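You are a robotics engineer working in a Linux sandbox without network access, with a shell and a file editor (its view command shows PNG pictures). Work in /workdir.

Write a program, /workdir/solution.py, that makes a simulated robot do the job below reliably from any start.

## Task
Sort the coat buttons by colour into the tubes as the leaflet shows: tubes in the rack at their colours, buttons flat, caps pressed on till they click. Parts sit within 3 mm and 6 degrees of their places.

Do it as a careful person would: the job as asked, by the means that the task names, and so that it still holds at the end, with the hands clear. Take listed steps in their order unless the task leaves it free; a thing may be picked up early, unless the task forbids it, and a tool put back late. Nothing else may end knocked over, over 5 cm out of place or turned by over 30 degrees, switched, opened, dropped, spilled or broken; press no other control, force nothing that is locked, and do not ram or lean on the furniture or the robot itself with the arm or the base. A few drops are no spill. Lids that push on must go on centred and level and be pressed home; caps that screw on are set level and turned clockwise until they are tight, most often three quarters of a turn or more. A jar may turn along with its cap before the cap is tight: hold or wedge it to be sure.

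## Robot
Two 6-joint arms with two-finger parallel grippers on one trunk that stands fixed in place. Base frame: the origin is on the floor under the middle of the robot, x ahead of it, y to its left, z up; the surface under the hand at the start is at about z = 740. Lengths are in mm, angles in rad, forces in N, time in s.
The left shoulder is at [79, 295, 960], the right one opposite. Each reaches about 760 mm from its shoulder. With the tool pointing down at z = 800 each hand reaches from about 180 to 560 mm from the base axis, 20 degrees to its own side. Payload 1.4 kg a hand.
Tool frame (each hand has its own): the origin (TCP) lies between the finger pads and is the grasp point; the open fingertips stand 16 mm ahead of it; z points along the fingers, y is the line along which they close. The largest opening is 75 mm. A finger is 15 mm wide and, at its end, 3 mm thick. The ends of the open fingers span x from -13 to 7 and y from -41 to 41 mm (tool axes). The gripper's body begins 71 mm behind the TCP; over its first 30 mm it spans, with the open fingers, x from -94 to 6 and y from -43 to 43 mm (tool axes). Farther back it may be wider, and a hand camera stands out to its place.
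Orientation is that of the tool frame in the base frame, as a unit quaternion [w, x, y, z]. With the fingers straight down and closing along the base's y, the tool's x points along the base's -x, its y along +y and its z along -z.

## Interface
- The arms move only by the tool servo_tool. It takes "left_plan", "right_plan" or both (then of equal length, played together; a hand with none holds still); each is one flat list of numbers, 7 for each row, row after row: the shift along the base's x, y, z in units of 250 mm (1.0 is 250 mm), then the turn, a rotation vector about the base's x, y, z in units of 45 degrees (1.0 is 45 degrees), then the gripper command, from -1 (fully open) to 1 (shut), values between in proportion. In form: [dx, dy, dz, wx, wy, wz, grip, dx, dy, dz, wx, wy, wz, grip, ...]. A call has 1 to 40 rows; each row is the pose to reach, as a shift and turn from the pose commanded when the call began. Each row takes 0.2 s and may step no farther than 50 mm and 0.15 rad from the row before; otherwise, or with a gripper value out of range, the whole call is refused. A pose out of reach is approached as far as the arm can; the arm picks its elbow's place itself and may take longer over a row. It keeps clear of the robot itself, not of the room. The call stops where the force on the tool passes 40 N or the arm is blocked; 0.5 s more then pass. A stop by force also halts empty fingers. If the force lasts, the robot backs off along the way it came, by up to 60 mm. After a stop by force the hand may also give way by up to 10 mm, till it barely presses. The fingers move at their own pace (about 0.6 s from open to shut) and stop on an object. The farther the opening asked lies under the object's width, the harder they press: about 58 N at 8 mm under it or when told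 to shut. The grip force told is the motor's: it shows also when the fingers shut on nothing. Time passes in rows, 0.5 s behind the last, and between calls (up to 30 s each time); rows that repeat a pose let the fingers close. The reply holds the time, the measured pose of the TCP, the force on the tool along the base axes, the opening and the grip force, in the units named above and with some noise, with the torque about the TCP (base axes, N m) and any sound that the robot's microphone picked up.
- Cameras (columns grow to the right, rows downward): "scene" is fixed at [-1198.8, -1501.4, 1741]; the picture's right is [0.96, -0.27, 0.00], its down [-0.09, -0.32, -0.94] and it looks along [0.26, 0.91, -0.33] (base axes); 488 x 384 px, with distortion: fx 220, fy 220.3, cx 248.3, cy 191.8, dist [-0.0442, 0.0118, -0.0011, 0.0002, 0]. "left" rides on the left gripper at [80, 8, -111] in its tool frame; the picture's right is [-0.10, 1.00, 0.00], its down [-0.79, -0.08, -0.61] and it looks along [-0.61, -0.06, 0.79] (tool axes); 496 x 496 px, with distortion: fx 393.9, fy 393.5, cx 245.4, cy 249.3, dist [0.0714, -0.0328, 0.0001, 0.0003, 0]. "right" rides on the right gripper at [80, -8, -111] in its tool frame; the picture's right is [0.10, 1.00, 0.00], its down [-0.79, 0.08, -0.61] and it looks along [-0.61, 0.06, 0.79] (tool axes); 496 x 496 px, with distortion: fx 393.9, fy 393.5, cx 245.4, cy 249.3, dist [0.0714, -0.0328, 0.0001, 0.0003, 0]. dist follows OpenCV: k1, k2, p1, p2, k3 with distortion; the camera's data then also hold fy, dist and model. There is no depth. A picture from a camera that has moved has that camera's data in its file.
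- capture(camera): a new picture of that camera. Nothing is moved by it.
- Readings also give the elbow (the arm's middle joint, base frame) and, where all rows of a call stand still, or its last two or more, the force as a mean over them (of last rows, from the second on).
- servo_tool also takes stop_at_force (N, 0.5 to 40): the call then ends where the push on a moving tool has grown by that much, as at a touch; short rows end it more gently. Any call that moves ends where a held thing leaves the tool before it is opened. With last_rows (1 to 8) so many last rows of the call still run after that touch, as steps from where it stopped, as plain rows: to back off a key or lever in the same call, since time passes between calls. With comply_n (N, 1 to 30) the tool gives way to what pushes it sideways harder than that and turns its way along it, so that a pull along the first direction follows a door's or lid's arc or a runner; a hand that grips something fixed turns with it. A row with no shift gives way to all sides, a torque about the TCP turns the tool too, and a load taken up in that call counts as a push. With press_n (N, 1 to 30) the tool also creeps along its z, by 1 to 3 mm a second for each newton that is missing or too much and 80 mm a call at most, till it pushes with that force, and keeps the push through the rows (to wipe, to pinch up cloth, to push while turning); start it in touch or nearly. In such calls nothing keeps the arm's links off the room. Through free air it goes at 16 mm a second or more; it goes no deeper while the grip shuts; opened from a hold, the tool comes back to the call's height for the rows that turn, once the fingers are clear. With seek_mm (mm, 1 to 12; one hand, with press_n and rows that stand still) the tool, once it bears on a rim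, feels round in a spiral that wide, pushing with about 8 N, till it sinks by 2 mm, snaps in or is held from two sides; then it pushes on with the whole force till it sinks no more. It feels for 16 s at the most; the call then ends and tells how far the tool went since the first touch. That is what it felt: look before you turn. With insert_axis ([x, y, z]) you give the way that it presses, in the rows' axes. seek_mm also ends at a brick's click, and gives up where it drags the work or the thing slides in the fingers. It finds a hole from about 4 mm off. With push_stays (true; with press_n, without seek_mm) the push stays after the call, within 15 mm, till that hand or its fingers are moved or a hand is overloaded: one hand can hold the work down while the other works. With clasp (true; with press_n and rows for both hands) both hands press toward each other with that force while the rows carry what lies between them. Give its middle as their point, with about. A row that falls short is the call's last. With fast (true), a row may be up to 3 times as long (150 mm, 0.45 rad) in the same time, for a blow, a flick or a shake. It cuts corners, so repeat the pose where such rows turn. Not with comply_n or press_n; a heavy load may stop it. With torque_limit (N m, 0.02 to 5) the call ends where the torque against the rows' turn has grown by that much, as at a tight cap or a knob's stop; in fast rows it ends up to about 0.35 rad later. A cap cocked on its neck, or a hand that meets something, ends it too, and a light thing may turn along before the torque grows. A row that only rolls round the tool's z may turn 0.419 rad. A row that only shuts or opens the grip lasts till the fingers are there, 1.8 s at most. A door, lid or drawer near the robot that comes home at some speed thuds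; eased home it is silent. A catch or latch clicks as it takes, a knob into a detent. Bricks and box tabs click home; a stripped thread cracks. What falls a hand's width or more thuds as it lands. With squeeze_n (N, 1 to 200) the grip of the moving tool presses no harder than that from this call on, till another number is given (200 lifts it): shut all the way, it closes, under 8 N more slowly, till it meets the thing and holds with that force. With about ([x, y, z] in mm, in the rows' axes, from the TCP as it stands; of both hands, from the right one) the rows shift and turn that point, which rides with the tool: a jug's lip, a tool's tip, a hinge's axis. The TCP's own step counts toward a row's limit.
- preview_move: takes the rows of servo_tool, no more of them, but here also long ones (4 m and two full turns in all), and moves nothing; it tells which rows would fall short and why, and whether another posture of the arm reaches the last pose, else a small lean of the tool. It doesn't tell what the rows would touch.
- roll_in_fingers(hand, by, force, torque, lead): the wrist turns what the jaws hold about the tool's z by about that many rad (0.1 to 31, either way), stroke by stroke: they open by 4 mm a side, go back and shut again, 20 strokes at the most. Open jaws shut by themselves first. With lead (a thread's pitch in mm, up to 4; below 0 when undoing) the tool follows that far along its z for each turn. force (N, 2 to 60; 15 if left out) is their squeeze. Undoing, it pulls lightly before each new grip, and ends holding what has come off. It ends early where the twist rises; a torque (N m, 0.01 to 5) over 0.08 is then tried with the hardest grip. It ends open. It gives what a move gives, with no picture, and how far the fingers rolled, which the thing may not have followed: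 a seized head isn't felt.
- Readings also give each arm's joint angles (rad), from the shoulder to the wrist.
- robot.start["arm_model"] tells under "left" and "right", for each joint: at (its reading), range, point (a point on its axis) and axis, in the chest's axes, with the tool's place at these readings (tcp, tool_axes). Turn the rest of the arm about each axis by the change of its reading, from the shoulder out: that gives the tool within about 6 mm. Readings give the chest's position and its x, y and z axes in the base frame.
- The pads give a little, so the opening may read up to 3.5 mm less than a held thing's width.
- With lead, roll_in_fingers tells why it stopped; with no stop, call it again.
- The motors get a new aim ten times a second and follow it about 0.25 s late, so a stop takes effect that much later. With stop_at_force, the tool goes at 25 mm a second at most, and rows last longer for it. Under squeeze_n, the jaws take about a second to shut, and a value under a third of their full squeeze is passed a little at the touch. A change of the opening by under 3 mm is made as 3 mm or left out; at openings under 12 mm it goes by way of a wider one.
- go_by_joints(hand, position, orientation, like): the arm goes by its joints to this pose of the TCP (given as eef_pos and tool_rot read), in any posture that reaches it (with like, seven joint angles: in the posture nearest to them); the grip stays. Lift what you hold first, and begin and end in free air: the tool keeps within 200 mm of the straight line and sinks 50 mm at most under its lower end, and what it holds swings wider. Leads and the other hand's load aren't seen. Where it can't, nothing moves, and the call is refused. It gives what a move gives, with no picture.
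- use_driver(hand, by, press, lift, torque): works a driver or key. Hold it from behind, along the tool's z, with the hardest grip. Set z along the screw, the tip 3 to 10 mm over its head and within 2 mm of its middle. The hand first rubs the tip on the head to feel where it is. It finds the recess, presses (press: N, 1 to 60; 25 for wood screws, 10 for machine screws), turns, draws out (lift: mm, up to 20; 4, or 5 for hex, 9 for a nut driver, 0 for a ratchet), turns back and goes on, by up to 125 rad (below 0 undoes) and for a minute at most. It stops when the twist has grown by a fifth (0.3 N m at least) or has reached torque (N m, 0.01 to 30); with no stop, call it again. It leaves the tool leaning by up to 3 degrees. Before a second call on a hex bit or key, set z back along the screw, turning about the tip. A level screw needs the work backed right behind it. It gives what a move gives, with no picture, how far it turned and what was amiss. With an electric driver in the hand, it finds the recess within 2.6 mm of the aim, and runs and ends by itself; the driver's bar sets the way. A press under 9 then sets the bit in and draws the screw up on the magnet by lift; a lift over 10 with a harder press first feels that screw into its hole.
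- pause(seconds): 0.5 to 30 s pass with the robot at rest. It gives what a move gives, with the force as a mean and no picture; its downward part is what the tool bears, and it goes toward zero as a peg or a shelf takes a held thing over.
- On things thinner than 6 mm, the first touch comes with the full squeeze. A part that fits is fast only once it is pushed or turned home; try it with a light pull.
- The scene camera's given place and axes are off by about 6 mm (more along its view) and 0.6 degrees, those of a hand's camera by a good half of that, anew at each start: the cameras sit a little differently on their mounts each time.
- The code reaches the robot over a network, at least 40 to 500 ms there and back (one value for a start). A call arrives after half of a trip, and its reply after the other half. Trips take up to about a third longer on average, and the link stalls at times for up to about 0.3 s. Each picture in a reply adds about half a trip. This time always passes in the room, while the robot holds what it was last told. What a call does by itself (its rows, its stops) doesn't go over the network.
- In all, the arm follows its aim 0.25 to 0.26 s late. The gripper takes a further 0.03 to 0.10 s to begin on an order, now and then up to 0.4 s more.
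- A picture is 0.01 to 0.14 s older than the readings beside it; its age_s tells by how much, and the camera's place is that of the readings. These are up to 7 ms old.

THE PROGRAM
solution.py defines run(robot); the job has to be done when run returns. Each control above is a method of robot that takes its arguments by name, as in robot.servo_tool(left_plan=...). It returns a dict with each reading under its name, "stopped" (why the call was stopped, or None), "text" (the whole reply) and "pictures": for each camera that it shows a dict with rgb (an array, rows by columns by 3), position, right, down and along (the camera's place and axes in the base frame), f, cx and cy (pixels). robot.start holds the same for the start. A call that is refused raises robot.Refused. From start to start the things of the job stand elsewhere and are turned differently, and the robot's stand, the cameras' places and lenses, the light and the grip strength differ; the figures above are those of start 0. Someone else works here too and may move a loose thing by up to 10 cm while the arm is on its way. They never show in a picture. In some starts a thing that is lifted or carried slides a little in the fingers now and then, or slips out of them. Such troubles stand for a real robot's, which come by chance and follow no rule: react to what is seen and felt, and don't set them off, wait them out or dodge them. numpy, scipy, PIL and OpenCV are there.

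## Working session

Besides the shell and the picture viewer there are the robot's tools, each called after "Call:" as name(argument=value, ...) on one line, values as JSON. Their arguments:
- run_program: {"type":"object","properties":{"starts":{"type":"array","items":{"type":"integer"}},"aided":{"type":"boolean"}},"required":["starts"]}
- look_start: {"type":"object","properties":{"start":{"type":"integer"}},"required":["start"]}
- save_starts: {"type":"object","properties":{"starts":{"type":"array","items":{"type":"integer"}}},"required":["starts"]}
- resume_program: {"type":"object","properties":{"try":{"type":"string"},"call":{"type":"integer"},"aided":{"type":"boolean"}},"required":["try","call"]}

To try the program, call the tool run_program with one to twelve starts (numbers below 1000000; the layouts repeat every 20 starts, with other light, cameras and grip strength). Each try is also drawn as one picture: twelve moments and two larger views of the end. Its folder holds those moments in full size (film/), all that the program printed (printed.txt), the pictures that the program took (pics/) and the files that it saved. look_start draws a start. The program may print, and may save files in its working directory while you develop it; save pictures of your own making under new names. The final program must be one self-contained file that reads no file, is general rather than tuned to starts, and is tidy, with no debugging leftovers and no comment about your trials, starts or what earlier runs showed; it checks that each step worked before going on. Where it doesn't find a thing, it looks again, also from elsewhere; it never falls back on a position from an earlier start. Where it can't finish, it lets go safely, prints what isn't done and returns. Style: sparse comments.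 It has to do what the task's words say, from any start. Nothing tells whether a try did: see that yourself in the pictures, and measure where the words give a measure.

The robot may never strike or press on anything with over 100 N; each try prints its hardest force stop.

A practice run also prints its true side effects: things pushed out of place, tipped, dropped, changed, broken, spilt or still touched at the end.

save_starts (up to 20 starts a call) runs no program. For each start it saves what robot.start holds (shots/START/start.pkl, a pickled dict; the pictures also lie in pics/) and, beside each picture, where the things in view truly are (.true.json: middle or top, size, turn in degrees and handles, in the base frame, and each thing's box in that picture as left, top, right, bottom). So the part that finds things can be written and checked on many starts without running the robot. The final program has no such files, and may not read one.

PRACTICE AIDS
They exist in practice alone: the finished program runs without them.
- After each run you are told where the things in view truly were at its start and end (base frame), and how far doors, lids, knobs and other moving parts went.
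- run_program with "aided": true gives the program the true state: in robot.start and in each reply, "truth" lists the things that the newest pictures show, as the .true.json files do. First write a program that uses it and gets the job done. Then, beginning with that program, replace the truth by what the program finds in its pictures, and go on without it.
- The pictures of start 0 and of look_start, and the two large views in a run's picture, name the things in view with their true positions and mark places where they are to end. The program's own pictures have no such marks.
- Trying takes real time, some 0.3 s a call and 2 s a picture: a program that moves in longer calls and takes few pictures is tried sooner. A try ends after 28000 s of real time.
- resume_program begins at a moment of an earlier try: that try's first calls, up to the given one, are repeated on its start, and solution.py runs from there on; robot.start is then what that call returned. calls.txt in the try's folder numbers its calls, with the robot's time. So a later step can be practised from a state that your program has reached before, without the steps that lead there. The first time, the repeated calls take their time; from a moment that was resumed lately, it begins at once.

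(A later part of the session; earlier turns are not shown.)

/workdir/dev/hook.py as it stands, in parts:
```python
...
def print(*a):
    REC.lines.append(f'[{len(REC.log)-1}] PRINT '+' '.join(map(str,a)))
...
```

```bash
cd /workdir && sed -n 1,420p src/e_job.py
```

```text
def grip_point(pitch):
    """Where a part's axis should cross the fingers' ends: nearer their low corner when they lean."""
    return np.array([1.5 + 3 * min(1, pitch / 0.35), 0, 16])


def grip_pose(t, heading, pitch):
    """The pose that has the fingers' ends about the point t."""
    R = attitude(heading, pitch)
    return t - R @ grip_point(pitch), R


class Job:
    SURVEY = [(250, 300, 985, 0, 0), (310, 250, 1020, 0, 0.15), (300, 350, 1020, 0, 0.13), (410, 300, 1020, 0, 0.2),
              (235, 220, 985, -0.2, 0), (400, 190, 1020, -0.2, 0.2), (420, 390, 1000, 0, 0.2),
              (300, 110, 1000, -0.6, 0.1), (400, 70, 1000, -0.5, 0.2), (250, 430, 985, 0.4, 0)]
    SWINGS = (0, 0.3, -0.3, 0.6, -0.6, 0.9, -0.9, 1.2, -1.2)

    def __init__(self, robot):
        self.calibration = Calibration()
        self.left, self.right = self.hands = [Hand(robot, name, self.calibration) for name in ("left", "right")]
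        self.loose = []
        self.in_rack = {}  # colour: how many buttons its tube holds
        self.capped, self.clicked = set(), set()

    # The rack

    def hole(self, colour, rack=None):
        t, R = rack or self.calibration.rack()
        return t + R @ HOLES[colour] - UP * HOLE_DEPTH

    def load_hulls(self, hand, view):
        p, R = view.tool
        return [hand.held.kind.hull(p + R @ hand.held.t, R @ hand.held.R)] if hand.held else []

    def see_rack(self, hand, view, widely=False):
        """Find the rack in this view and learn from it; gives its pose as this view has it, or None."""
        t, R, H = self.calibration.predict(hand, view)
        if widely:
            score, guess, yaw = search_rack(view)
            if score < 0.3:
                return None
            fit = fit_rack_widely(view, guess, yaw, view.without(self.load_hulls(hand, view), 5))
        else:
            hidden = [CAP.hull(self.hole(c, (t, R)) + UP * z, R) for c in self.in_rack for z in (12, 25)]
            prior = H @ self.calibration.P @ H.T + spread(1.5, 1.5, 1, 0.006, 0.006, 0.008)
            fit = Fit(view, rack_model, t, R, prior, start=10, free=view.without(hidden + self.load_hulls(hand, view), 3))
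        dbg('rack', count=fit.count, share=fit.share, dt=fit.t - t, dr=np.degrees(rotvec(fit.R @ R.T)))  #dbg
        if fit.count < 40 or fit.share < 0.65:
            return None
        if widely and not (self.calibration.P[-1, -1] < 0.5 and norm(fit.t - t) < 45 and not hand.calibrated):
            self.calibration.forget_rack(fit.t, np.arctan2(fit.R[1, 0], fit.R[0, 0]))
        self.calibration.update(hand, view, fit)
        p, Q = view.p, view.R
        hand.place_view(view)
        return view.p + view.R @ Q.T @ (fit.t - p), view.R @ Q.T @ fit.R

    def view_from(self, hand, target, distance, pitch, swing=0.0):
        for more in np.arange(0, 0.7, 0.06):
            p, R = hand.viewpoint(target, distance, pitch + more, swing)
            if hand.posture(p, R) is not None:
                self.travel(hand, p, R)
                return hand.look()
        return None

    def find_rack(self, hand):
        for x, y in ((335, 85), (270, 130), (400, 110), (300, 0)):
            self.travel(hand, np.array([x, hand.side * y, 1025.0]), attitude(-hand.side * 0.66, 0.19))
            view = hand.look()
            if not hand.calibrated:
                hand.white = table_white(view)
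                view.image /= np.float32(hand.white / view.white)
                hand.find_fingertips(view)
            score, t, _ = search_rack(view)
            view = score > 0.2 and self.view_from(hand, t, 300, 0)
            if view and self.see_rack(hand, view, widely=True):
                return
        raise Trouble("the rack is not to be seen")

    def calibrate(self, hand):
        self.find_rack(hand)
        for distance, pitch, swing in ((250, 0.5, 0), (240, 0.15, 0.7), (240, 0.15, -0.7), (190, 0.3, 0)):
            view = self.view_from(hand, self.calibration.rack()[0], distance, pitch, swing)
            if view:
                hand.find_fingertips(view)
                if not self.see_rack(hand, view):
                    self.find_rack(hand)
        hand.calibrated = True

    # Moving about

    def lowest(self, hand, p, R):
        """Height of the lowest point of the hand and its load in this pose."""
        tips = (p + R @ TIP)[2]
        return min(tips, (p + R @ hand.held.t)[2]) if hand.held else tips

    def raised(self, hand, p, R):
        """The pose lifted to the carrying height, and drawn in where the arm is too short for that."""
        p = p + UP * max(0, CARRY_Z - self.lowest(hand, p, R))
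        for _ in range(10):
            if hand.solve(p, R, hand.guess(p)) is not None:
                break
            p = p - rot(UP * hand.bearing(p)) @ [4, 0, 0]
        return p, R

    def go(self, hand, *waypoints):
        stopped = hand.move(*waypoints, rest=1)
        self.check_load(hand)
        if stopped:
            raise Trouble(f"the {hand.name} arm was stopped: {stopped}")

    def check_load(self, hand):
        if hand.held and hand.width < 2 * hand.held.kind.radius - 8:
            part, hand.held = hand.held, None
            raise Trouble(f"the {part} slipped out of the fingers")

    def lift(self, hand):
        p, R = hand.forward(hand.q_goal)[:2]
        if self.lowest(hand, p, R) < CARRY_Z - 8:
            self.go(hand, self.raised(hand, p, R))
        if not hand.aim_known:
            hand.renew_aim()

    def make_way_for(self, hand):
        other = self.hands[1 - hand.index]
        if not other.parked:
            self.park(other)

    def travel(self, hand, p, R):
        """Go to a pose, crossing the table high enough to clear all that stands on it."""
        self.make_way_for(hand)
        hand.parked = False
        self.lift(hand)
        self.go(hand, self.raised(hand, p, R))
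        if self.lowest(hand, p, R) < CARRY_Z - 1:
            self.step(hand, p, R, stride=20.0)

    def park(self, hand):
        self.lift(hand)
        self.go(hand, (np.array([250.0, hand.side * 330, 980]), attitude(0, 0)))
        hand.parked = True

    def step(self, hand, p, R, stride=8.0):
        stopped = hand.step(p, R, stride)
        self.check_load(hand)
        if stopped:
            raise Trouble(f"the {hand.name} arm was stopped: {stopped}")

    def come_down(self, hand, p, R, within, height, tries=14):
        """Near a pose from above, staying the higher the farther off it the hand is; tells whether it got there."""
        for _ in range(tries):
            miss = hand.pose()[0] - p
            if norm(miss[:2]) < within and abs(miss[2]) < height:
                return True
            above = max(0.45 * (miss[2] - 4), min(norm(miss[:2]) - 2 * within, 8), 0)
            self.step(hand, p + UP * above, R)
        return False

    def touch_down(self, hand, p, R, newtons=4.0, stray=None):
        """Sink along the upright line through p until the hand bears on something; gives the height over p."""
        heights = [hand.pose()[0][2]]
        for k in range(24):
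            stalled = len(heights) > 2 and heights[-3] - heights[-1] < 0.9
            if stalled and hand.bearing_down() > newtons:
                break
            if stray and norm((hand.pose()[0] - p)[:2]) > stray:
                break
            pace = 4.0 if stalled or heights[-1] - p[2] > 6 else 2.0
            self.step(hand, np.r_[p[:2], heights[-1] - pace], R)
            heights.append(hand.pose()[0][2])
        dbg('print', text=f'    touch {(hand.pose()[0] - p) @ rot(UP * heading_of(R))} {np.array(heights) - p[2]} N {hand.bearing_down():.1f} F {hand.force[2]}')  #dbg
        return heights[-1] - p[2]

    # Loose parts

    def survey(self, hand, kinds, enough):
        """Look over one side of the table; a part counts once it is seen at one place from two viewpoints."""
        self.loose = [part for part in self.loose if part.kind not in kinds]
        sightings = []
        for x, y, z, heading, pitch in self.SURVEY:
            self.travel(hand, np.array([x, hand.side * y, z], float), attitude(hand.side * heading, pitch))
            view = hand.look()
            middle = view.p + rot(UP * hand.side * heading) @ [240, 0, 0]
            found = [part for kind in kinds for part in find_parts(view, kind, middle, 230)]
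            for part in found:
                twins = [old for old in sightings
                         if old.kind is part.kind and old.may_be(part.colour) and norm(old.t - part.t) < 7]
                known = any(norm((old.t - part.t)[:2]) < 20 for old in self.loose)
                if twins and not known and not self.is_in_rack(part.t):
                    part.colour = "yellow" if any(old.colour == "yellow" for old in twins) else part.colour
                    self.loose.append(part)
            sightings += found
            if enough():
                break
        dbg('print', text='loose ' + ', '.join(f'{p} {p.t[:2].round()}' for p in self.loose if p.kind in kinds))  #dbg

    def is_in_rack(self, t):
        origin, R = self.calibration.rack()
        return (np.abs((t - origin) @ R)[:2] < np.array(RACK_HALF) + 5).all()

    def among_loose(self, kind, colour=None):
        parts = [part for part in self.loose if part.kind is kind and (colour is None or part.may_be(colour))]
        return sorted(parts, key=lambda part: part.colour != colour)

    def to_do(self, kind):
        if kind is BUTTON:
            return sum(BUTTON_COUNT.values()) - sum(self.in_rack.values())
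        return len(COLOURS) - len(self.in_rack if kind is TUBE else self.capped)

    def locate(self, kind, colour):
        kinds = (BUTTON,) if kind is BUTTON else (TUBE, CAP)
        for hand in self.hands[::1 if kind is BUTTON else -1]:
            if not self.among_loose(kind, colour):
                self.survey(hand, kinds, lambda: all(len(self.among_loose(k)) >= self.to_do(k) for k in kinds))
        if not self.among_loose(kind, colour):
            raise Trouble(f"no loose {colour} {kind.name} is to be seen")
        return self.among_loose(kind, colour)[0]

    # Taking a part

    def approaches(self, hand, t, pitch, elbow=None, below=15.0):
        """Headings in which the fingers can come down to the point t, each with its postures high and low."""
        elbow = elbow or 1.0 - 0.7 * pitch
        for swing in self.SWINGS:
            heading = hand.bearing(t) + swing
            p, R = grip_pose(t, heading, pitch)
            low = hand.posture(p - UP * below, R, elbow + 0.3 * abs(swing))
            high = None if low is None else hand.posture(p + UP * (CARRY_Z + 10 - t[2]), R, 0.3)
            if high is not None:
                yield heading, high, low

    def heading_to(self, hand, t, pitch, fits=lambda heading: True, elbow=None):
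        self.make_way_for(hand)
        return next((heading for heading, high, low in self.approaches(hand, t, pitch, elbow)
                     if fits(heading) and hand.can_follow([high, low])), None)

    def nearest_first(self, t):
        return sorted(self.hands, key=lambda hand: norm(t - hand.chain.shoulder))

    def plan(self, part, goal):
        """The hand, the heading and the least pitch with which a part can be taken and set down level."""
        def room_for_fingers(heading):
            across = attitude(heading, 0)[:, 1] * (part.kind.radius + 9)
            return all(norm((part.t + side * across - other.t)[:2]) > other.kind.radius + 9
                       for side in (1, -1) for other in self.loose if other is not part)

        start, end = (t + UP * part.kind.grip_height for t in (part.t, goal))
        for pitch in np.arange(0, 0.9, 0.04):
            for hand in self.nearest_first(part.t):
                if all(any(self.approaches(hand, t, pitch)) for t in (start, end)):
                    heading = self.heading_to(hand, start, pitch, room_for_fingers)
                    if heading is not None and self.heading_to(hand, end, pitch) is not None:
                        return hand, heading, pitch
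        raise Trouble(f"the {part} is out of reach")

    def see_again(self, hand, part, base, height_error, reach=22):
        found = find_parts(hand.look(), part.kind, part.t, reach, base, height_error)
        if not found:
            self.loose.remove(part)
            raise Trouble(f"the {part} is not where it was")
        dbg('print', text=f'  see {part} {found[0].t - part.t} z {found[0].t[2]:.1f}')  #dbg
        part.t = found[0].t
        return found[0].colour

    def pick(self, kind, colour, goal):
        part = self.locate(kind, colour)
        hand, heading, pitch = self.plan(part, goal)
        dbg('print', text=f'pick {part} {hand.name} pitch {np.degrees(pitch):.0f} swing {heading - hand.bearing(part.t):.1f}')  #dbg

        def pose(height):
            return grip_pose(part.t + UP * height, heading, pitch)

        hand.set_jaws(2 * kind.radius + 16)
        self.travel(hand, *pose(dict(button=45, tube=62, cap=58)[kind.name]))
        part.colour, part.sure = self.see_again(hand, part, TRAY_Z - 2, 4.0), True
        if part.colour != colour:
            raise Trouble(f"what seemed a {colour} {kind.name} is a {part}")
        self.come_down(hand, *pose(kind.height + 9), within=3, height=5)
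        self.see_again(hand, part, part.t[2], 3.0)
        if kind is TUBE:
            self.come_down(hand, *pose(kind.grip_height), within=1.3, height=2.0)
        else:
            self.come_down(hand, *pose(4), within=2.0, height=2.5)
            self.touch_down(hand, *pose(0))
            floor = self.lowest(hand, *hand.pose())
            self.see_again(hand, part, floor, 0.3)
            part.t[2] = floor
            hand.relax()
            hand.settle(*pose(kind.grip_height), within=1.5, height=0.6 if kind is BUTTON else 1.2, tries=15)
        hand.jaws(0, rows=6, squeeze_n=kind.squeeze)
        p, R = hand.source = hand.pose()
        dbg('print', text=f'  grip miss {(p - pose(kind.grip_height)[0]) @ rot(UP * heading)} width {hand.width} F {hand.reply[hand.name + "_gripper_force"]}')  #dbg
        self.loose.remove(part)
        if not -4.5 < hand.width - 2 * kind.radius < 1.5:
            hand.jaws(2 * kind.radius + 16)
            raise Trouble(f"the {part} was missed")
        hand.held = Part(kind, part.colour, (part.t - p) @ R * [1, 0, 1], R.T)
        return hand

    # Setting a part down

    def see_held(self, hand, view):
        """Where the load's foot is in the tool frame. If the load has slid or turned, note that."""
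        held, (p, R) = hand.held, view.tool
        axes, pads = np.kron(np.eye(2), R), np.array([3.0, 0, 13])

        def fit(slide, turn, sigmas, start):
            turned = rot([0, turn, 0])
            t = p + R @ (pads + turned @ (held.t - pads)) - UP * slide
            return Fit(view, held.kind.edges, t, R @ turned @ held.R, axes @ spread(*sigmas) @ axes.T, start)

        best = fit(0, 0, (1.2, 0.5, 0.6, 0.01, 0.012, 0.01), 3.5)
        dbg('print', text=f'  held {(best.t - p) @ R - held.t} tilt {np.degrees(best.x[3:] @ R)} share {best.share:.2f} seen {best.seen:.2f} w {hand.width}')  #dbg
        if best.share < 0.7:
            moved = max((fit(slide, turn, (3, 0.7, 3, 0.03, 0.15, 0.01), 7)
                         for slide in (0, 4) for turn in (0, -0.2, 0.2)), key=lambda f: f.count)
            dbg('print', text=f'  wide {(moved.t - p) @ R - held.t} tilt {np.degrees(rotvec(R.T @ moved.R @ held.R.T))} share {moved.share:.2f} n {best.count} {moved.count}')  #dbg
            if moved.share > 0.65 and moved.count > 1.3 * best.count:
                best, held.t, held.R = moved, (moved.t - p) @ R, R.T @ moved.R
        return (best.t - p) @ R

    def see_tube(self, hand, view, colour, rack):
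        return Fit(view, TUBE.edges, self.hole(colour, rack), rack[1], spread(0.7, 0.7, 0.4, 0.015, 0.015, 0.001),
                   start=2.5, free=view.without(self.load_hulls(hand, view), 2))

    def level_pitch(self, hand):
        up = hand.held.R[:, 2]
        return np.arctan2(-up[0], -up[2])

    def aim(self, hand, colour):
        """Look at the load and its place; gives the pose that has its foot at the mouth of the hole or tube."""
        view = hand.look()
        rack = self.see_rack(hand, view)
        if rack is None:
            return None
        foot = self.see_held(hand, view)
        mouth = self.hole(colour, rack) + UP * HOLE_DEPTH
        if hand.held.kind is not TUBE:
            fit = self.see_tube(hand, view, colour, rack)
            dbg('print', text=f'  tube {fit.x[:3] @ rot(UP * heading_of(view.tool[1]))} tilt {np.degrees(fit.x[3:5])} share {fit.share:.2f} seen {fit.seen:.2f}')  #dbg
            mouth = fit.t + fit.R[:, 2] * TUBE.height
        R = attitude(heading_of(hand.forward(hand.q_goal)[1]), self.level_pitch(hand))
        dbg('aim', rel=view.tool[0] + view.tool[1] @ foot - mouth, heading=heading_of(R), pitch=pitch_of(R), kind=hand.held.kind.name, colour=colour, hole=self.hole(colour), truth=REC.truth)  #dbg
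        dbg('print', text=f'  aim off {(view.tool[0] + view.tool[1] @ foot - mouth) @ rot(UP * heading_of(R))}')  #dbg
        return mouth - R @ foot, R

    def bring(self, hand, colour):
        """Carry the load over its place; gives what `aim` gives."""
        for _ in range(3):
            top, pitch = self.hole(colour) + UP * TUBE.height, self.level_pitch(hand)
            self.lift(hand)
            heading = self.heading_to(hand, top - UP * 14 * (hand.held.kind is TUBE), pitch, elbow=0.35)
            if heading is None:
                raise Trouble(f"the {hand.held} can't be set down level as it is held")
            R = attitude(heading, pitch)
            self.travel(hand, top + UP * 25 - R @ hand.held.t, R)
            pose = self.aim(hand, colour)
            if pose is None:
                self.find_rack(hand)
            elif abs(self.level_pitch(hand) - pitch) < 0.08:
                return pose
        raise Trouble(f"the place for the {hand.held} is not to be seen")

    def fit_in(self, hand, colour, depth):
        """Lower the load into or over its place until it rests at least this deep."""
        p, R = self.bring(hand, colour)
        for attempt in range(5):
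            self.come_down(hand, p + UP * 6, R, within=1.5, height=2.5)
            p, R = self.aim(hand, colour) or self.bring(hand, colour)
            self.come_down(hand, p + UP * 2.5, R, within=0.7, height=1.3)
            if self.touch_down(hand, p, R, stray=3.5) < -depth:
                return p, R
            dbg('print', text='  NOT IN')  #dbg
            self.aim(hand, colour)  #dbg
            hand.relax()
        raise Trouble(f"the {hand.held} does not go into its place")

    def let_go(self, hand):
        part, hand.held = hand.held, None
        hand.jaws(2 * part.kind.radius + 14, rows=3)
        hand.relax()

    def put_back(self, hand):
        p, R = hand.source
        self.travel(hand, p + UP * 45, R)
        self.come_down(hand, p + UP * 8, R, within=2.0, height=3.0)
        self.touch_down(hand, p, R)
        self.let_go(hand)
        self.lift(hand)

    def put_tube(self, colour):
        hand = self.pick(TUBE, colour, self.hole(colour))
        p, R = self.fit_in(hand, colour, HOLE_DEPTH - 4.5)
        self.let_go(hand)
        self.in_rack[colour] = 0
        self.go(hand, (p + UP * 35, R))
        view = hand.look()
        rack = self.see_rack(hand, view)
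        if rack:
            fit = self.see_tube(hand, view, colour, rack)
            dbg('print', text=f'  check {fit.x[:3]} tilt {np.degrees(fit.x[3:5])} share {fit.share:.2f}')  #dbg
        dbg('truth', near=self.hole(colour))  #dbg

    def put_button(self, colour):
        hand = self.pick(BUTTON, colour, self.hole(colour) + UP * TUBE.height)
        p, R = self.fit_in(hand, colour, 0.8)
        self.aim(hand, colour)  #dbg
        self.let_go(hand)
        self.in_rack[colour] += 1
        self.go(hand, (p + UP * 35, R))
        hand.look()
        dbg('truth', near=self.hole(colour))  #dbg

    def put_cap(self, colour):
        hand = self.pick(CAP, colour, self.hole(colour) + UP * (TUBE.height - CAP_DEPTH))
        hand.heard = ""
        p, R = self.fit_in(hand, colour, CAP_DEPTH - 3)
        self.let_go(hand)
        self.capped.add(colour)
```

```bash
cd /workdir && sed -n 420,510p src/e_job.py; cat dev/mk.sh dev/hook.py dev/sum.py dev/show.py dev/lib.py dev/tr.py; ls runs
```

```text
        self.capped.add(colour)
        self.go(hand, (p + UP * 35, R))
        if "snap" in hand.heard:
            self.clicked.add(colour)

    # Pressing a cap home

    def press_approach(self, top):
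        for pitch in np.arange(0.16, 0.9, 0.04):
            for hand in self.nearest_first(top):
                for heading, high, low in self.approaches(hand, top, pitch, elbow=0.55, below=0):
                    self.make_way_for(hand)
                    push = rot(UP * heading) @ [min(0.3, 1.5 * (pitch - 0.16)), 0, -1]
                    if hand.can_follow([high, low, low + hand.yielding(low, 30 * push)]):
                        return hand, attitude(heading, pitch), push
        raise Trouble("a cap is out of reach")

    def see_cap(self, hand, colour):
        view = hand.look()
        rack = self.see_rack(hand, view)
        if rack is None:
            self.find_rack(hand)
            raise Trouble("the rack is not where it was")
        return Fit(view, CAP.edges, self.hole(colour, rack) + UP * (TUBE.height - CAP_DEPTH), np.eye(3),
                   spread(1.5, 1.5, 1.5, 0.06, 0.06, 0.001), start=5)

    def press_cap(self, colour):
        hand, R, push = self.press_approach(self.hole(colour) + UP * (TUBE.height - CAP_DEPTH + CAP.height))
        dbg('print', text=f'press {colour} {hand.name} pitch {np.degrees(pitch_of(R)):.0f}')  #dbg
        hand.set_jaws(60)
        self.travel(hand, self.hole(colour) + UP * (TUBE.height + 32) - R @ TIP, R)
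        fit = self.see_cap(hand, colour)
        dbg('print', text=f'  cap {fit.x[:3] @ rot(UP * heading_of(R))} tilt {np.degrees(fit.x[3:5])} share {fit.share:.2f}')  #dbg
        if fit.share < 0.5 or norm(fit.x[:3]) > 4 or norm(fit.x[3:5]) > 0.1:
            raise Trouble(f"the {colour} cap does not sit level on its tube")
        p = fit.t + UP * CAP.height - R @ TIP
        hand.jaws(0, rows=5, squeeze_n=20)
        self.come_down(hand, p + UP * 4, R, within=1.5, height=2.0)
        if abs(self.touch_down(hand, p, R, stray=4.0)) > 5 or norm((hand.pose()[0] - p)[:2]) > 4:
            hand.relax()
            raise Trouble(f"the {colour} cap was not felt at its place")
        q, start, hand.heard = hand.q, hand.pose()[0], ""
        for newtons in range(8, 32, 2):
            stopped = hand.drive([q + hand.yielding(q, newtons * push)], stride=10.0)
            ahead, aside, sunk = (hand.pose()[0] - start) @ rot(UP * heading_of(R))
            dbg('print', text=f'    {newtons} {ahead:.1f} {aside:.1f} {sunk:.1f} F {hand.force @ rot(UP * heading_of(R))}')  #dbg
            if stopped or "snap" in hand.heard or not -9 < ahead < 3.5 or abs(aside) > 3.5:
                break
        hand.q_goal = q
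        hand.drive([q], stride=15.0)
        hand.set_jaws(60)
        self.lift(hand)
        dbg('truth', near=self.hole(colour))  #dbg
        if "snap" not in hand.heard:
            raise Trouble(f"the {colour} cap did not click")
        self.clicked.add(colour)

    def run(self):
        for hand in self.hands:
            self.park(hand)
        for hand in self.hands:
            self.calibrate(hand)
        steps = ([(self.put_tube, c) for c in COLOURS] + [(self.put_button, c) for c in COLOURS for _ in range(BUTTON_COUNT[c])]
                 + [(step, c) for c in COLOURS for step in (self.put_cap, self.press_cap)])
        for step, colour in steps:
            for attempt in range(4):
                try:
                    if colour not in self.clicked:
                        step(colour)
                    break
                except Trouble as trouble:
                    print("TROUBLE", trouble)
                    for hand in self.hands:
                        if hand.held:
                            self.put_back(hand)
            else:
                break
        for hand in self.hands:
            self.park(hand)


def run(robot):
    Job(robot).run()
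#!/bin/bash
cd /workdir; cat src/a_geom.py src/b_view.py src/c_*.py src/d_hand.py src/e_job.py "$@" dev/hook.py > solution.py; python3 -m py_compile solution.py; date


import pickle as _pickle, os as _os
class _Rec:
    def __init__(s,robot):
        s._r=robot; s.start=robot.start; s.Refused=robot.Refused; s.log=[('start',{},robot.start)]; s.notes=[]; s.truth=robot.start.get('truth'); s.t=0; s.lines=[]; s.pics=0
    def __getattr__(s,name):
        f=getattr(s._r,name)
        def g(**kw):
            o=f(**kw); s.log.append((name,kw,o)); s.truth=o.get('truth',s.truth); s.t=o.get('t',s.t)
            if o.get('stopped'): s.lines.append(f'[{len(s.log)-1}] STOP {o["stopped"]}')
            for l in o['text'].split('\n'):
                if l.startswith('heard'): s.lines.append(f'[{len(s.log)-1}] HEARD {l}')
            return o
        return g
    def note(s,**kw): kw['call']=len(s.log)-1; s.notes.append(kw)
    def save(s):
        _pickle.dump((s.log,s.notes),open('log.pkl','wb')); open('dbg.txt','w').write('\n'.join(s.lines)+'\n')
def dbg(what,**kw):
    out=lambda t:REC.lines.append(f'[{len(REC.log)-1}] {t}')
    if what=='print': out(kw['text'])
    elif what=='view':
        h,v=kw['hand'],kw['view']
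        REC.note(tag='view',p=v.p,R=v.R,tool=v.tool,hand=h.name,w=h.width,white=h.white,free=np.packbits(v.free),rack=h.calibration.rack(),q=v.q,play=v.play,
                 held=h.held and (h.held.kind.name,h.held.colour,h.held.t.copy(),h.held.R.copy()))
    elif what=='truth':
        out('  TRUTH '+'; '.join(f"{t['name'].split()[-1]} {' '.join(str(int(c)) for c in t['centre'])} t{t['tilt']}" for t in (REC.truth or []) if norm(np.array(t['centre'])[:2]-kw['near'][:2])<32 and 'rack' not in t['name']))
    else:
        REC.note(tag=what,**kw)
        if what=='rack' and (kw['share']<.85 or norm(kw['dt'])>2.5): out(f"  rack n {kw['count']} share {kw['share']:.2f} dt {kw['dt']} dr {kw['dr']}")
_run=run; _print=print
def print(*a):
    REC.lines.append(f'[{len(REC.log)-1}] PRINT '+' '.join(map(str,a)))
def run(robot):
    global REC
    REC=_Rec(robot); np.set_printoptions(suppress=True,precision=1,linewidth=200,floatmode='fixed')
    try: _run(REC)
    finally: REC.save()
import sys,glob,pickle,re,numpy as np
# outcome of runs from the last truth seen of each kind
for d in sorted(glob.glob(f'/workdir/runs/{sys.argv[1]}_start*'),key=lambda d:int(d.split('start')[-1])):
    try: L=open(d+'/dbg.txt').read().split('\n')
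    except: print(d,'no dbg'); continue
    snaps=sum('HEARD' in l and 'snap' in l for l in L)
    bad=[l for l in L if re.search('TRUTH.* t([3-9]|[0-9][0-9]+)(;|$)',l)]
    print(d.split('/')[-1],'picks',sum(' pick ' in l for l in L),'snaps',snaps,'notin',sum('NOT IN' in l for l in L),'wide',sum(' wide ' in l for l in L),'tilted',len(bad))
    out=[re.sub(r'PRINT TROUBLE |HEARD ','',l)[:110] for l in L if re.search('PRINT|STOP|HEARD',l) and 'snap' not in l]
    for l in out[:int(sys.argv[2]) if len(sys.argv)>2 else 8]: print('   ',l)
exec(open('dev/lib.py').read())
# show.py size cols run:call[:crop] ...
size,cols=int(sys.argv[1]),int(sys.argv[2]); ims=[]; C={}
for a in sys.argv[3:]:
    r,c,*k=a.split(':'); V=C.setdefault(r,None) or views(r); C[r]=V
    v=[v for v in V if v.call<=int(c)][-1]; im=np.uint8(v.rgb).copy()
    cs,_=cv2.findContours(v.free,cv2.RETR_LIST,cv2.CHAIN_APPROX_NONE); cv2.drawContours(im,cs,-1,(0,255,0),1)
    if k:
        u=v.project(v.tool[0]+v.tool[1]@[3,0,16]).astype(int); h=int(k[0]); im=np.pad(im,((h,h),(h,h),(0,0)))[u[1]:u[1]+2*h,u[0]:u[0]+2*h]
    im=cv2.resize(im,(size,size),interpolation=cv2.INTER_AREA if size<im.shape[0] else cv2.INTER_CUBIC); cv2.putText(im,f'{r[-7:]}:{v.call}',(3,14),0,.5,(255,0,0),1); ims.append(im)
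sheet(ims,cols)
import pickle,glob,sys,os
os.chdir('/workdir')
exec(''.join(open(f).read() for f in ['src/a_geom.py','src/b_view.py']+sorted(glob.glob('src/c_*.py'))+['src/d_hand.py','src/e_job.py']))
dbg=lambda *a,**k:None
np.set_printoptions(suppress=True,precision=2,linewidth=200)
def views(run):
    log,notes=pickle.load(open(f'runs/{run}/log.pkl','rb')); out=[]
    for n in notes:
        if 'free' not in n: continue
        o=log[n['call']][2]; v=View(o['pictures'][n['hand']],n['white']); v.p,v.R,v.tool,v.free=n['p'],n['R'],n['tool'],n['free']
        v.free=v.free if v.free.ndim==2 else np.unpackbits(v.free)[:496*496].reshape(496,496); v.call=n['call']; v.n=n; v.truth=o.get('truth'); v.tag=n['tag']; v.run=run; out.append(v)
    return out
def crop(v,pt,half,scale,marks=(),gain=1.0):
    c=v.project(pt) if len(pt)==3 else np.array(pt,float)
    M=np.array([[scale,0,(half-c[0])*scale],[0,scale,(half-c[1])*scale]],float); n=int(2*half*scale)
    im=np.uint8(np.clip(cv2.warpAffine(v.rgb*gain,M,(n,n),flags=cv2.INTER_CUBIC),0,255))
    for uv,col in marks:
        for q in np.atleast_2d(uv)@M[:,:2].T+M[:,2]: cv2.circle(im,(int(round(q[0])),int(round(q[1]))),1,col,-1)
    return im[::-1,::-1].copy() if False else im
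def sheet(ims,cols,out='dev/m0.png'):
    h=max(i.shape[0] for i in ims); w=max(i.shape[1] for i in ims)
    ims=[np.pad(i,((0,h-i.shape[0]),(0,w-i.shape[1]),(0,0))) for i in ims]+[np.zeros((h,w,3),np.uint8)]*(-len(ims)%cols)
    cv2.imwrite(out,np.vstack([np.hstack(ims[i:i+cols]) for i in range(0,len(ims),cols)])[...,::-1])
exec(open('dev/jl.py').read().split("if __name__")[0])
out=joints(f'runs/{sys.argv[1]}/log.pkl',sys.argv[2]); h=sys.argv[2]
for a,b in zip(sys.argv[3::2],sys.argv[4::2]):
  for k in range(1,len(out)):
    i,n,q,qa,p,pa,o=out[k]
    jr=np.array(o[h+'_joint angles'])[Chain.JOINTS]
    if int(a)<=i<=int(b): print(i,n,'p',p,'lead',pa-p,'lagq',((qa-jr)*1e3).round().astype(int),'F',np.array(o[h+'_contact_force']),o[h+'_width'])
002_start1
003_start0
004_start14
005_start14
005_start4
005_start7
006_start4
007_start4
008_start14
008_start4
009_start14
009_start4
010_start1
010_start14
010_start7
010_start9
011_start1
011_start14
011_start9
012_start7
012_start8
013_start8
014_start0
014_start7
014_start8
015_start7
016_start7
017_start7
018_start0
018_start10
018_start14
018_start2
```

```bash
cd /workdir && cut -c1-200 runs/018_start0/dbg.txt | head -120
```

```text
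[6]   rack n 283 share 1.00 dt [522.4  15.8   3.4] dr [ -0.5  -1.4 -86.3]
[21]   rack n 290 share 1.00 dt [8.2 6.7 5.1] dr [ 1.0 -1.9 -2.9]
[35] loose yellow tube [ 367.0 -251.0], blue tube [ 511.0 -255.0], cream tube [ 439.0 -253.0], pink tube [ 583.0 -257.0], yellow cap [ 582.0 -328.0], blue cap [ 438.0 -324.0], pink cap [ 366.0 -322.0]
[37] pick blue tube right pitch 34 swing 0.0
[40]   see blue tube [-1.8  0.1 -2.3] z 742.4
[43]   see blue tube [-0.6 -0.0 -0.1] z 742.3
[46]   grip miss [0.2 0.2 1.2] width 35.2 F 15.2
[51]   held [ 0.6 -0.2 -0.1] tilt [-0.0 -0.1  0.0] share 0.67 seen 0.85 w 35.2
[51]   wide [ 0.6 -0.2 -0.1] tilt [-0.0 -0.1  0.0] share 0.68 n 99 99
[51]   aim off [-9.3 -2.7 33.4]
[59]   held [ 0.5 -0.2 -0.0] tilt [-0.1 -0.1  0.1] share 0.68 seen 0.84 w 35.2
[59]   wide [ 0.6 -0.2 -0.1] tilt [-0.1 -0.1  0.0] share 0.67 n 98 97
[59]   aim off [0.3 1.1 8.6]
[72]     touch [ 0.6 -0.1 -1.5] [ 1.2  0.8  1.1 -0.6 -0.3 -0.5 -0.3 -0.7 -0.7 -1.5 -1.5] N 4.4 F 5.3
[72]   NOT IN
[73]   held [ 0.6 -0.2 -0.1] tilt [-0.0 -0.1  0.0] share 0.70 seen 0.85 w 35.2
[73]   aim off [ 0.9 -1.0  0.7]
[77]   held [ 0.6 -0.2 -0.1] tilt [-0.0 -0.1  0.0] share 0.69 seen 0.85 w 35.2
[77]   wide [ 0.8 -0.2 -0.4] tilt [ 0.0  0.1 -0.0] share 0.68 n 101 99
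[77]   aim off [-1.7 -1.0  5.4]
[86]     touch [ 2.4 -0.1 -1.6] [ 1.6 -0.7 -0.8 -1.1 -1.8 -1.1 -1.1 -1.8 -1.6] N 4.4 F 8.0
[86]   NOT IN
[87]   rack n 125 share 1.00 dt [ 0.9  2.0 -1.2] dr [-0.2  0.3 -0.5]
[87]   held [ 0.5 -0.2 -0.2] tilt [-0.0 -0.2  0.0] share 0.71 seen 0.85 w 35.2
[87]   aim off [ 0.3 -0.3  0.2]
[90]   held [ 0.5 -0.2 -0.2] tilt [-0.1 -0.2  0.1] share 0.68 seen 0.85 w 35.2
[90]   wide [ 0.7 -0.2 -0.5] tilt [-0.0 -0.0  0.0] share 0.70 n 100 101
[90]   aim off [-3.1 -0.3  4.3]
[108]     touch [ 1.8  1.0 -2.7] [ 2.4 -1.8 -1.9 -2.2 -1.7 -2.3 -2.2 -2.1 -2.7] N 4.2 F 4.7
[108]   NOT IN
[109]   rack n 61 share 0.49 dt [1.3 0.6 0.2] dr [ 0.2  0.2 -0.5]
[112]   rack n 106 share 0.88 dt [2.4 2.6 0.9] dr [ 0.3  0.4 -0.6]
[112]   held [ 0.4 -0.1 -0.3] tilt [-0.1 -0.2  0.1] share 0.69 seen 0.85 w 35.2
[112]   wide [ 0.7 -0.1 -0.7] tilt [-0.2 -0.1  0.0] share 0.68 n 102 98
[112]   aim off [-2.5  0.8  5.6]
[138]     touch [  1.6   0.7 -14.1] [  6.1  -4.1 -11.8 -11.7 -13.2 -12.6 -13.0 -14.0 -13.6 -14.1 -14.3 -14.8 -14.1] N 4.5 F 7.9
[142]   rack n 12 share 0.13 dt [-0.9 -0.2 -0.2] dr [-0.1 -0.0  0.2]
[142]   TRUTH tube 526 129 771 t0
[144] pick yellow tube right pitch 25 swing 0.0
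[148]   see yellow tube [ 1.8  1.4 -0.8] z 745.3
[151]   see yellow tube [-0.3  0.6 -0.3] z 745.1
[154]   grip miss [-0.8  0.4  0.8] width 35.0 F 16.8
[159]   rack n 31 share 0.19 dt [-0.7 -0.3 -0.3] dr [ 0.0  0.0 -0.0]
[164]   rack n 252 share 0.99 dt [ 5.1  6.8 -1.8] dr [ 0.2 -0.3 -1.0]
[164] PRINT TROUBLE the yellow tube can't be set down level as it is held
[173]     touch [ 0.9 -0.2  3.0] [8.0 3.9 3.7 2.9 3.0] N 4.2 F 9.0
[178] pick cream tube right pitch 28 swing 0.0
[181]   see cream tube [ 0.8  0.5 -1.0] z 744.6
[181] PRINT TROUBLE what seemed a yellow tube is a cream tube
[188] loose yellow tube [ 373.0 -248.0], cream tube [ 444.0 -249.0], pink tube [ 589.0 -252.0], pink cap [ 372.0 -319.0], blue cap [ 444.0 -321.0], cream cap [ 516.0 -322.0], yellow cap [ 587.0 -325.0
[190] pick yellow tube right pitch 28 swing 0.0
[193]   see yellow tube [-3.7 -1.5 -0.9] z 745.1
[195]   see yellow tube [-0.1  0.3  0.1] z 745.2
[198]   grip miss [-1.9  0.1  0.6] width 35.0 F 16.5
[199] STOP stopped in row 5 (right hand): the held thing left the tool; the commanded pose is now the measured one
[199] OUT []
[199] PRINT TROUBLE the yellow tube slipped out of the fingers
[201] pick cream tube right pitch 28 swing 0.0
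[205]   see cream tube [-4.5 -2.7 -0.9] z 744.5
[205] PRINT TROUBLE what seemed a yellow tube is a cream tube
```

```bash
cd /workdir && cut -c1-200 runs/014_start0/dbg.txt | head -70; grep -n "def put_tube" -A32 runs/014_start0/solution.py; grep -n "def feel_down" -A22 runs/014_start0/solution.py
```

```text
[6]   rack n 277 share 1.00 dt [522.8  15.8   3.7] dr [ -0.5  -1.5 -86.3]
[21]   rack n 278 share 1.00 dt [7.7 5.3 5.1] dr [ 1.0 -1.7 -3.0]
[23]   rack n 290 share 0.99 dt [0.3 2.4 1.1] dr [ 0.3 -0.3 -0.0]
[25]   rack n 254 share 1.00 dt [-0.2  2.3  2.0] dr [0.3 0.1 0.3]
[27]   rack n 331 share 1.00 dt [1.1 2.4 1.8] dr [ 0.1 -0.2  0.2]
[39] loose yellow tube [ 373.0 -249.0], cream tube [ 444.0 -251.0], blue tube [ 518.0 -252.0], pink tube [ 589.0 -254.0], pink cap [ 371.0 -321.0], blue cap [ 445.0 -323.0], yellow cap [ 591.0 -326.0]
[41] pick blue tube right pitch 34 swing 0.0 0.0
[44]   see blue tube [-8.2 -1.5 -2.4] z 742.3
[50]   grip miss [-0.9  0.3 -1.2] width 35.2 F 15.7
[54]   held [ 1.7 -0.1 -0.3] tilt [ 0.0 -0.0 -0.0] share 0.71 seen 0.85 w 35.2
[54]   aim off [-8.6 -1.7 46.0]
[57]   rack n 107 share 1.00 dt [-1.3 -0.9 -2.4] dr [-0.2  0.2 -0.0]
[57]   held [ 0.3  0.0 -0.4] tilt [ 0.1  0.3 -0.1] share 0.70 seen 0.85 w 35.2
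[57]   aim off [ 0.7  1.2 24.8]
[67]   seated [ 1.9 -0.4 -0.4]
[71]   check [-0.4 -0.3  0.1] tilt [ 0.1 -0.2] share 0.88
[71]   TRUTH tube 522 124 771 t0
[73] pick yellow tube right pitch 28 swing 0.0 0.0
[77]   see yellow tube [-5.9  0.4 -0.6] z 743.9
[83]   grip miss [ 1.9  0.5 -0.2] width 35.0 F 16.6
[87]   held [ 0.8 -0.0 -0.0] tilt [-0.0 -0.2  0.0] share 0.63 seen 0.81 w 35.0
[87]   aim off [-7.4  0.3 52.8]
[90]   held [ 0.1  0.0 -0.1] tilt [-0.1  0.0  0.0] share 0.58 seen 0.81 w 35.0
[90]   aim off [-1.1  0.9 22.3]
[106]   seated [-0.8  0.2 -0.7]
[110]   check [-0.0 -0.1  0.2] tilt [ 0.3 -0.3] share 0.99
[110]   TRUTH tube 527 58 771 t0
[112] pick pink tube right pitch 21 swing 0.0 0.0
[116]   see pink tube [-5.2 -1.8 -3.2] z 742.1
[126]   grip miss [ 0.3 -0.1  2.4] width 35.0 F 15.3
[130]   held [-0.1  0.0 -0.6] tilt [ 0.1 -0.3 -0.0] share 0.66 seen 0.83 w 35.0
[130]   aim off [-6.7 -1.9 53.7]
[133]   held [ 0.0 -0.0 -0.3] tilt [ 0.1 -0.4 -0.0] share 0.59 seen 0.83 w 35.0
[133]   aim off [ 0.4  0.2 21.6]
[144]   seated [ 0.8  1.3 10.3]
[148]   check [ 0.0 -0.1 -0.0] tilt [ 0.0 -0.0] share 0.58
[148]   TRUTH tube 528 -10 775 t17
[150] pick cream tube right pitch 14 swing 0.0 0.0
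[154]   see cream tube [-3.9 -1.0 -1.0] z 744.3
[161]   grip miss [-0.5 -0.2 -0.4] width 32.2 F 11.2
[165]   held [-0.4  0.0  0.0] tilt [ 0.0  0.2 -0.0] share 0.39 seen 0.74 w 32.2
[165]   aim off [-4.6 -1.5 53.2]
[168]   held [ 0.5 -0.1  0.2] tilt [-0.0  0.1  0.0] share 0.46 seen 0.74 w 32.2
[168]   aim off [ 0.2  0.6 22.2]
[176]   seated [-1.9 -0.8  0.3]
[180]   check [-0.8 -0.3  0.0] tilt [ 0.2 -0.5] share 0.85
[180]   TRUTH tube 534 -74 771 t0
[188] loose cream button [479.0 360.0], pink button [360.0 362.0], cream button [413.0 246.0], yellow button [472.0 246.0], yellow button [385.0 304.0], blue button [500.0 303.0], pink button [441.0 3
[190] pick blue button left pitch 9 swing 0.0 0.0
[193]   see blue button [ 1.5 -1.3 -4.4] z 739.6
[195]   see blue button [ 1.4 -0.3 -1.1] z 738.6
[199]   floor 742.1
[200]   see blue button [-2.4 -0.4  3.5] z 742.0
[212]   grip miss [-0.5  0.3  0.5] width 26.9 F 28.6
[216]   rack n 195 share 0.99 dt [ 0.7  2.5 -1.4] dr [-0.0  0.0 -0.6]
[216]   held [0.2 0.1 0.4] tilt [ 0.0  0.4 -0.0] share 0.59 seen 0.77 w 26.9
[216]   tube [-0.2  0.6  0.0] tilt [-0.2 -0.1] share 0.97 seen 0.70
[216]   aim off [-3.5 -5.1 24.3]
[219]   held [-0.6  0.0  0.4] tilt [ 0.0  1.9 -0.0] share 0.76 seen 0.74 w 26.9
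[219]   tube [-0.3  0.5 -0.1] tilt [-0.2 -0.2] share 0.99 seen 0.53
[219]   aim off [-0.9 -0.3  3.8]
[234]     down [0.0 0.3 2.4] lead [-1.1 -0.1 -6.6]
[235]     down [-0.3  0.0  0.2] lead [-0.9 -0.2 -7.3]
[236]     down [ 1.1 -0.2 -3.1] lead [-1.9  0.4 -5.6]
[237]     down [ 1.2 -0.6 -2.2] lead [-3.6  1.0 -3.0]
[238]     down [ 1.0 -0.7 -2.5] lead [-4.8  1.9 -4.6]
[239]     down [-0.1 -0.5 -2.4] lead [-4.3  2.1 -6.7]
[240]   held [ 0.1 -0.0  0.0] tilt [ 0.1  0.0 -0.0] share 0.64 seen 0.77 w 26.9
[240]   tube [-0.3  0.3  0.0] tilt [-0.1  0.0] share 0.95 seen 0.37
[240]   aim off [-0.3  0.1 -2.6]
1073:    def put_tube(self, colour):
1074-        hand = self.pick(TUBE, colour, self.hole(colour))
1075-        p, R = self.bring(hand, colour, 0)
1076-        for above in (35, 22):
1077-            hand.step(p + UP * above, R)
1078-        p, R = self.aim(hand, colour, 0)
1079-        hand.settle(p + UP * 16, R, within=0.8, height=2.5)
1080-        for above in (11, 5, 0):
1081-            hand.step(p + UP * above, R)
1082-        self.feel_down(hand, 7)
1083-        dbg('print', text=f'  seated {hand.pose()[0] - p}')  #dbg
1084-        self.let_go(hand)
1085-        self.in_rack[colour] = 0
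1086-        hand.move((p + UP * 45, R))
1087-        view = hand.look()
1088-        rack = self.see_rack(hand, view)
1089-        if rack:
1090-            fit = self.see_tube(hand, view, colour, rack)
1091-            dbg('print', text=f'  check {fit.x[:3]} tilt {np.degrees(fit.x[3:5])} share {fit.share:.2f}')  #dbg
1092-        dbg('truth', near=self.hole(colour))  #dbg
1093-
1094-    def put_button(self, colour):
1095-        hand = self.pick(BUTTON, colour, self.hole(colour) + UP * TUBE.height)
1096-        p, R = self.bring(hand, colour, TUBE.height)
1097-        for above in (14, 7):
1098-            hand.step(p + UP * above, R)
1099-        hand.settle(p + UP * 4, R, within=1.0)
1100-        p, R = self.aim(hand, colour, TUBE.height)
1101-        ok = hand.settle(p + UP * 1.5, R, within=0.5, height=1.0, tries=15)
1102-        for above in (0.5, -0.5, -1.5, -2.5, -3.5, -4.5):
1103-            hand.step(p + UP * above, R)
1104-            dbg('print', text=f'    down {(hand.pose()[0] - p) @ rot(UP * hand.heading)} lead {hand.lead()}')  #dbg
1105-        p, R = self.aim(hand, colour, TUBE.height)
972:    def feel_down(self, hand, depth=10.0):
973-        """Lower the aim until the hand rests on something; tells whether it does."""
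974-        for _ in range(6):
975-            before = hand.pose()[0][2]
976-            if hand.shift(-UP * depth / 2):
977-                return False
978-            if before - hand.pose()[0][2] < 0.6 and hand.lead()[2] < -depth:
979-                return True
980-        return False
981-
982-    def pick(self, kind, colour, goal):
983-        part = self.locate(kind, colour)
984-        hand, pitch, heading, setting = self.plan(part, goal)
985-        hand.heading = setting
986-        dbg('print', text=f'pick {part} {hand.name} pitch {np.degrees(pitch):.0f} swing {heading - hand.bearing(part.t):.1f} {hand.heading - hand.bearing(goal):.1f}')  #dbg
987-
988-        def pose(height):
989-            return grip_pose(part.t + UP * height, heading, pitch)
990-
991-        hand.set_jaws(2 * kind.radius + 16)
992-        self.travel(hand, *pose(dict(button=45, tube=62, cap=58)[kind.name]))
993-        part.colour, part.sure = self.see_again(hand, part, TRAY_Z, 3.0), True
994-        if part.colour != colour:
```

```bash
cd /workdir && python3 dev/show.py 400 4 018_start0:51 018_start0:59 018_start0:73 018_start0:87 018_start0:109 018_start0:112 018_start0:142 018_start0:159 && cat runs/018_start0/printed.txt | head -20; ls runs/018_start0 | head -20
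```

```text
calls.txt
dbg.txt
film
film.png
log.pkl
pics
printed.txt
solution.py
```

View /workdir/dev/m0.png

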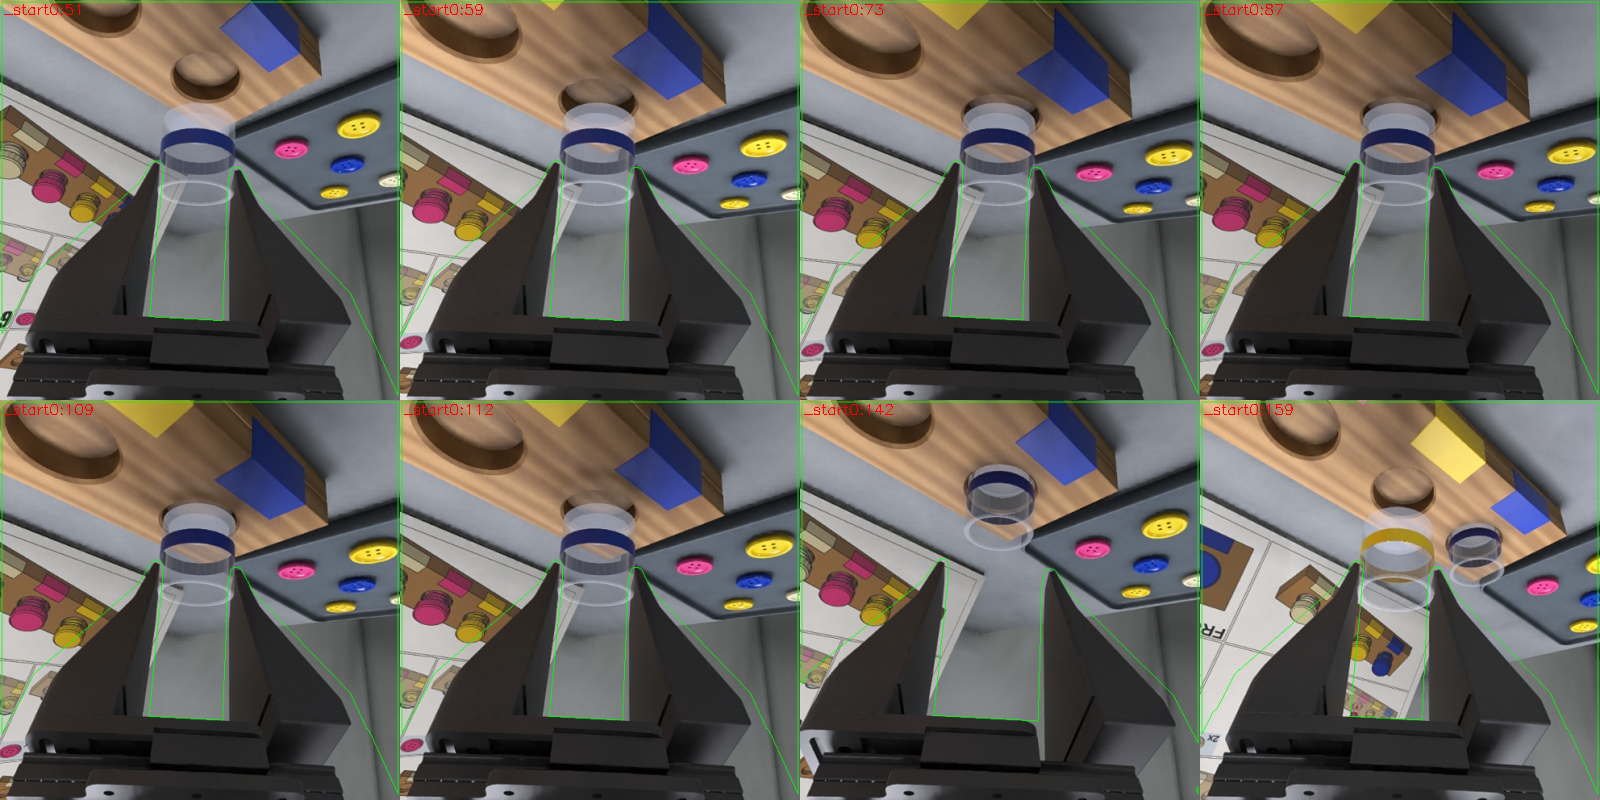

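```bash
cd /workdir && ls shots | tr '\n' ' '; cat > dev/lay.py <<'E'
import json,glob,numpy as np
for s in range(20):
    T={}
    for f in glob.glob(f'shots/{s}/**/*.true.json',recursive=True):
        j=json.load(open(f)); j=j if isinstance(j,list) else j.get('things',j)
        for t in j: T[t['name']+str(t.get('centre'))]=t
    if s==0: print([t for t in T.values() if 'rack' in t['name'] or 'tray' in t['name'] or 'leaf' in t['name']], [t for t in T.values() if 'tube' in t['name']][:1])
    out=[]
    for k in ('rack','tube','cap','button'):
        P=np.array([t['centre'] for t in T.values() if t['name'].split()[-1]==k])
        if len(P): out.append(f"{k} x{P[:,0].min():.0f}-{P[:,0].max():.0f} y{P[:,1].min():.0f}..{P[:,1].max():.0f}" if k!='rack' else f"rack {P[0,:2].round()} {[t.get('turn',t.get('yaw')) for t in T.values() if t['name'].split()[-1]==k][0]}")
    print(s,' | '.join(out))
E
python3 dev/lay.py
```

```text
0 1 10 11 12 13 14 15 16 17 18 19 2 3 4 5 6 7 8 9 [{'name': 'tube rack', 'centre': [520.0, 23.0, 752.0], 'size': [280.0, 80.0, 24.0], 'yaw': -86.0, 'tilt': 0, 'foot_top_z': [740.0, 764.0], 'box': [-6, 227, 206, 329]}] [{'name': 'tube rack', 'centre': [520.0, 23.0, 752.0], 'size': [280.0, 80.0, 24.0], 'yaw': -86.0, 'tilt': 0, 'foot_top_z': [740.0, 764.0], 'box': [-6, 227, 206, 329]}]
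0 rack [520.  23.] -86.0 | tube x374-446 y-249..-247 | cap x372-588 y-323..-318 | button x359-530 y243..359
1 rack [380. 105.] 67.0 | tube x393-462 y-172..-150 | cap x303-509 y-261..-196 | button x303-477 y336..454
2 rack [507. 105.] -24.0 | tube x419-557 y-169..-127 | cap x440-509 y-237..-216 | button x384-586 y276..463
3 rack [326. -89.] 161.0 | tube x324-537 y-379..-340 | button x298-478 y83..200
4 rack [430. -35.] -120.0 | tube x411-555 y-299..-285 | cap x476-476 y-362..-362 | button x272-453 y189..322
5 rack [437.   3.] -81.0 | tube x324-461 y-284..-241 | cap x234-440 y-352..-287 | button x317-465 y217..346
6 rack [ 380. -101.] -27.0 | tube x425-633 y-386..-328 | button x305-509 y94..255
7 rack [359.  63.] 49.0 | tube x252-468 y-166..-162 | button x283-467 y274..397
8 rack [345.   8.] 170.0 | tube x324-466 y-194..-173 | cap x334-548 y-264..-233 | button x294-443 y224..338
9 rack [411. -43.] 168.0 | tube x284-492 y-284..-229 | button x334-510 y135..252
10 rack [539.  46.] -73.0 | tube x444-444 y-205..-205 | cap x454-668 y-275..-243 | button x401-577 y257..370
11 rack [418. -94.] 21.0 | tube x301-514 y-300..-263 | cap x289-502 y-370..-332 | button x399-517 y63..177
12 rack [469.  -7.] 167.0 | tube x313-529 y-270..-263 | cap x315-531 y-341..-334 | button x351-511 y147..271
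13 rack [445. -32.] 139.0 | tube x319-515 y-358..-267 | button x292-490 y164..311
14 rack [402.  24.] -78.0 | tube x288-432 y-228..-214 | cap x224-439 y-306..-285 | button x265-417 y247..365
15 rack [406.  55.] 7.0 | tube x297-511 y-133..-110 | cap x376-376 y-196..-196 | button x340-513 y306..424
16 rack [408.  93.] -89.0 | tube x274-418 y-145..-136 | cap x351-351 y-211..-211 | button x280-460 y325..442
17 rack [509.  59.] 107.0 | tube x429-501 y-176..-172 | cap x426-642 y-254..-243 | button x352-528 y274..393
18 rack [485. -85.] -139.0 | tube x364-564 y-384..-303 | cap x337-537 y-450..-369 | button x372-535 y104..224
19 rack [459. -75.] -95.0 | tube x308-516 y-363..-302 | button x298-476 y137..253
```

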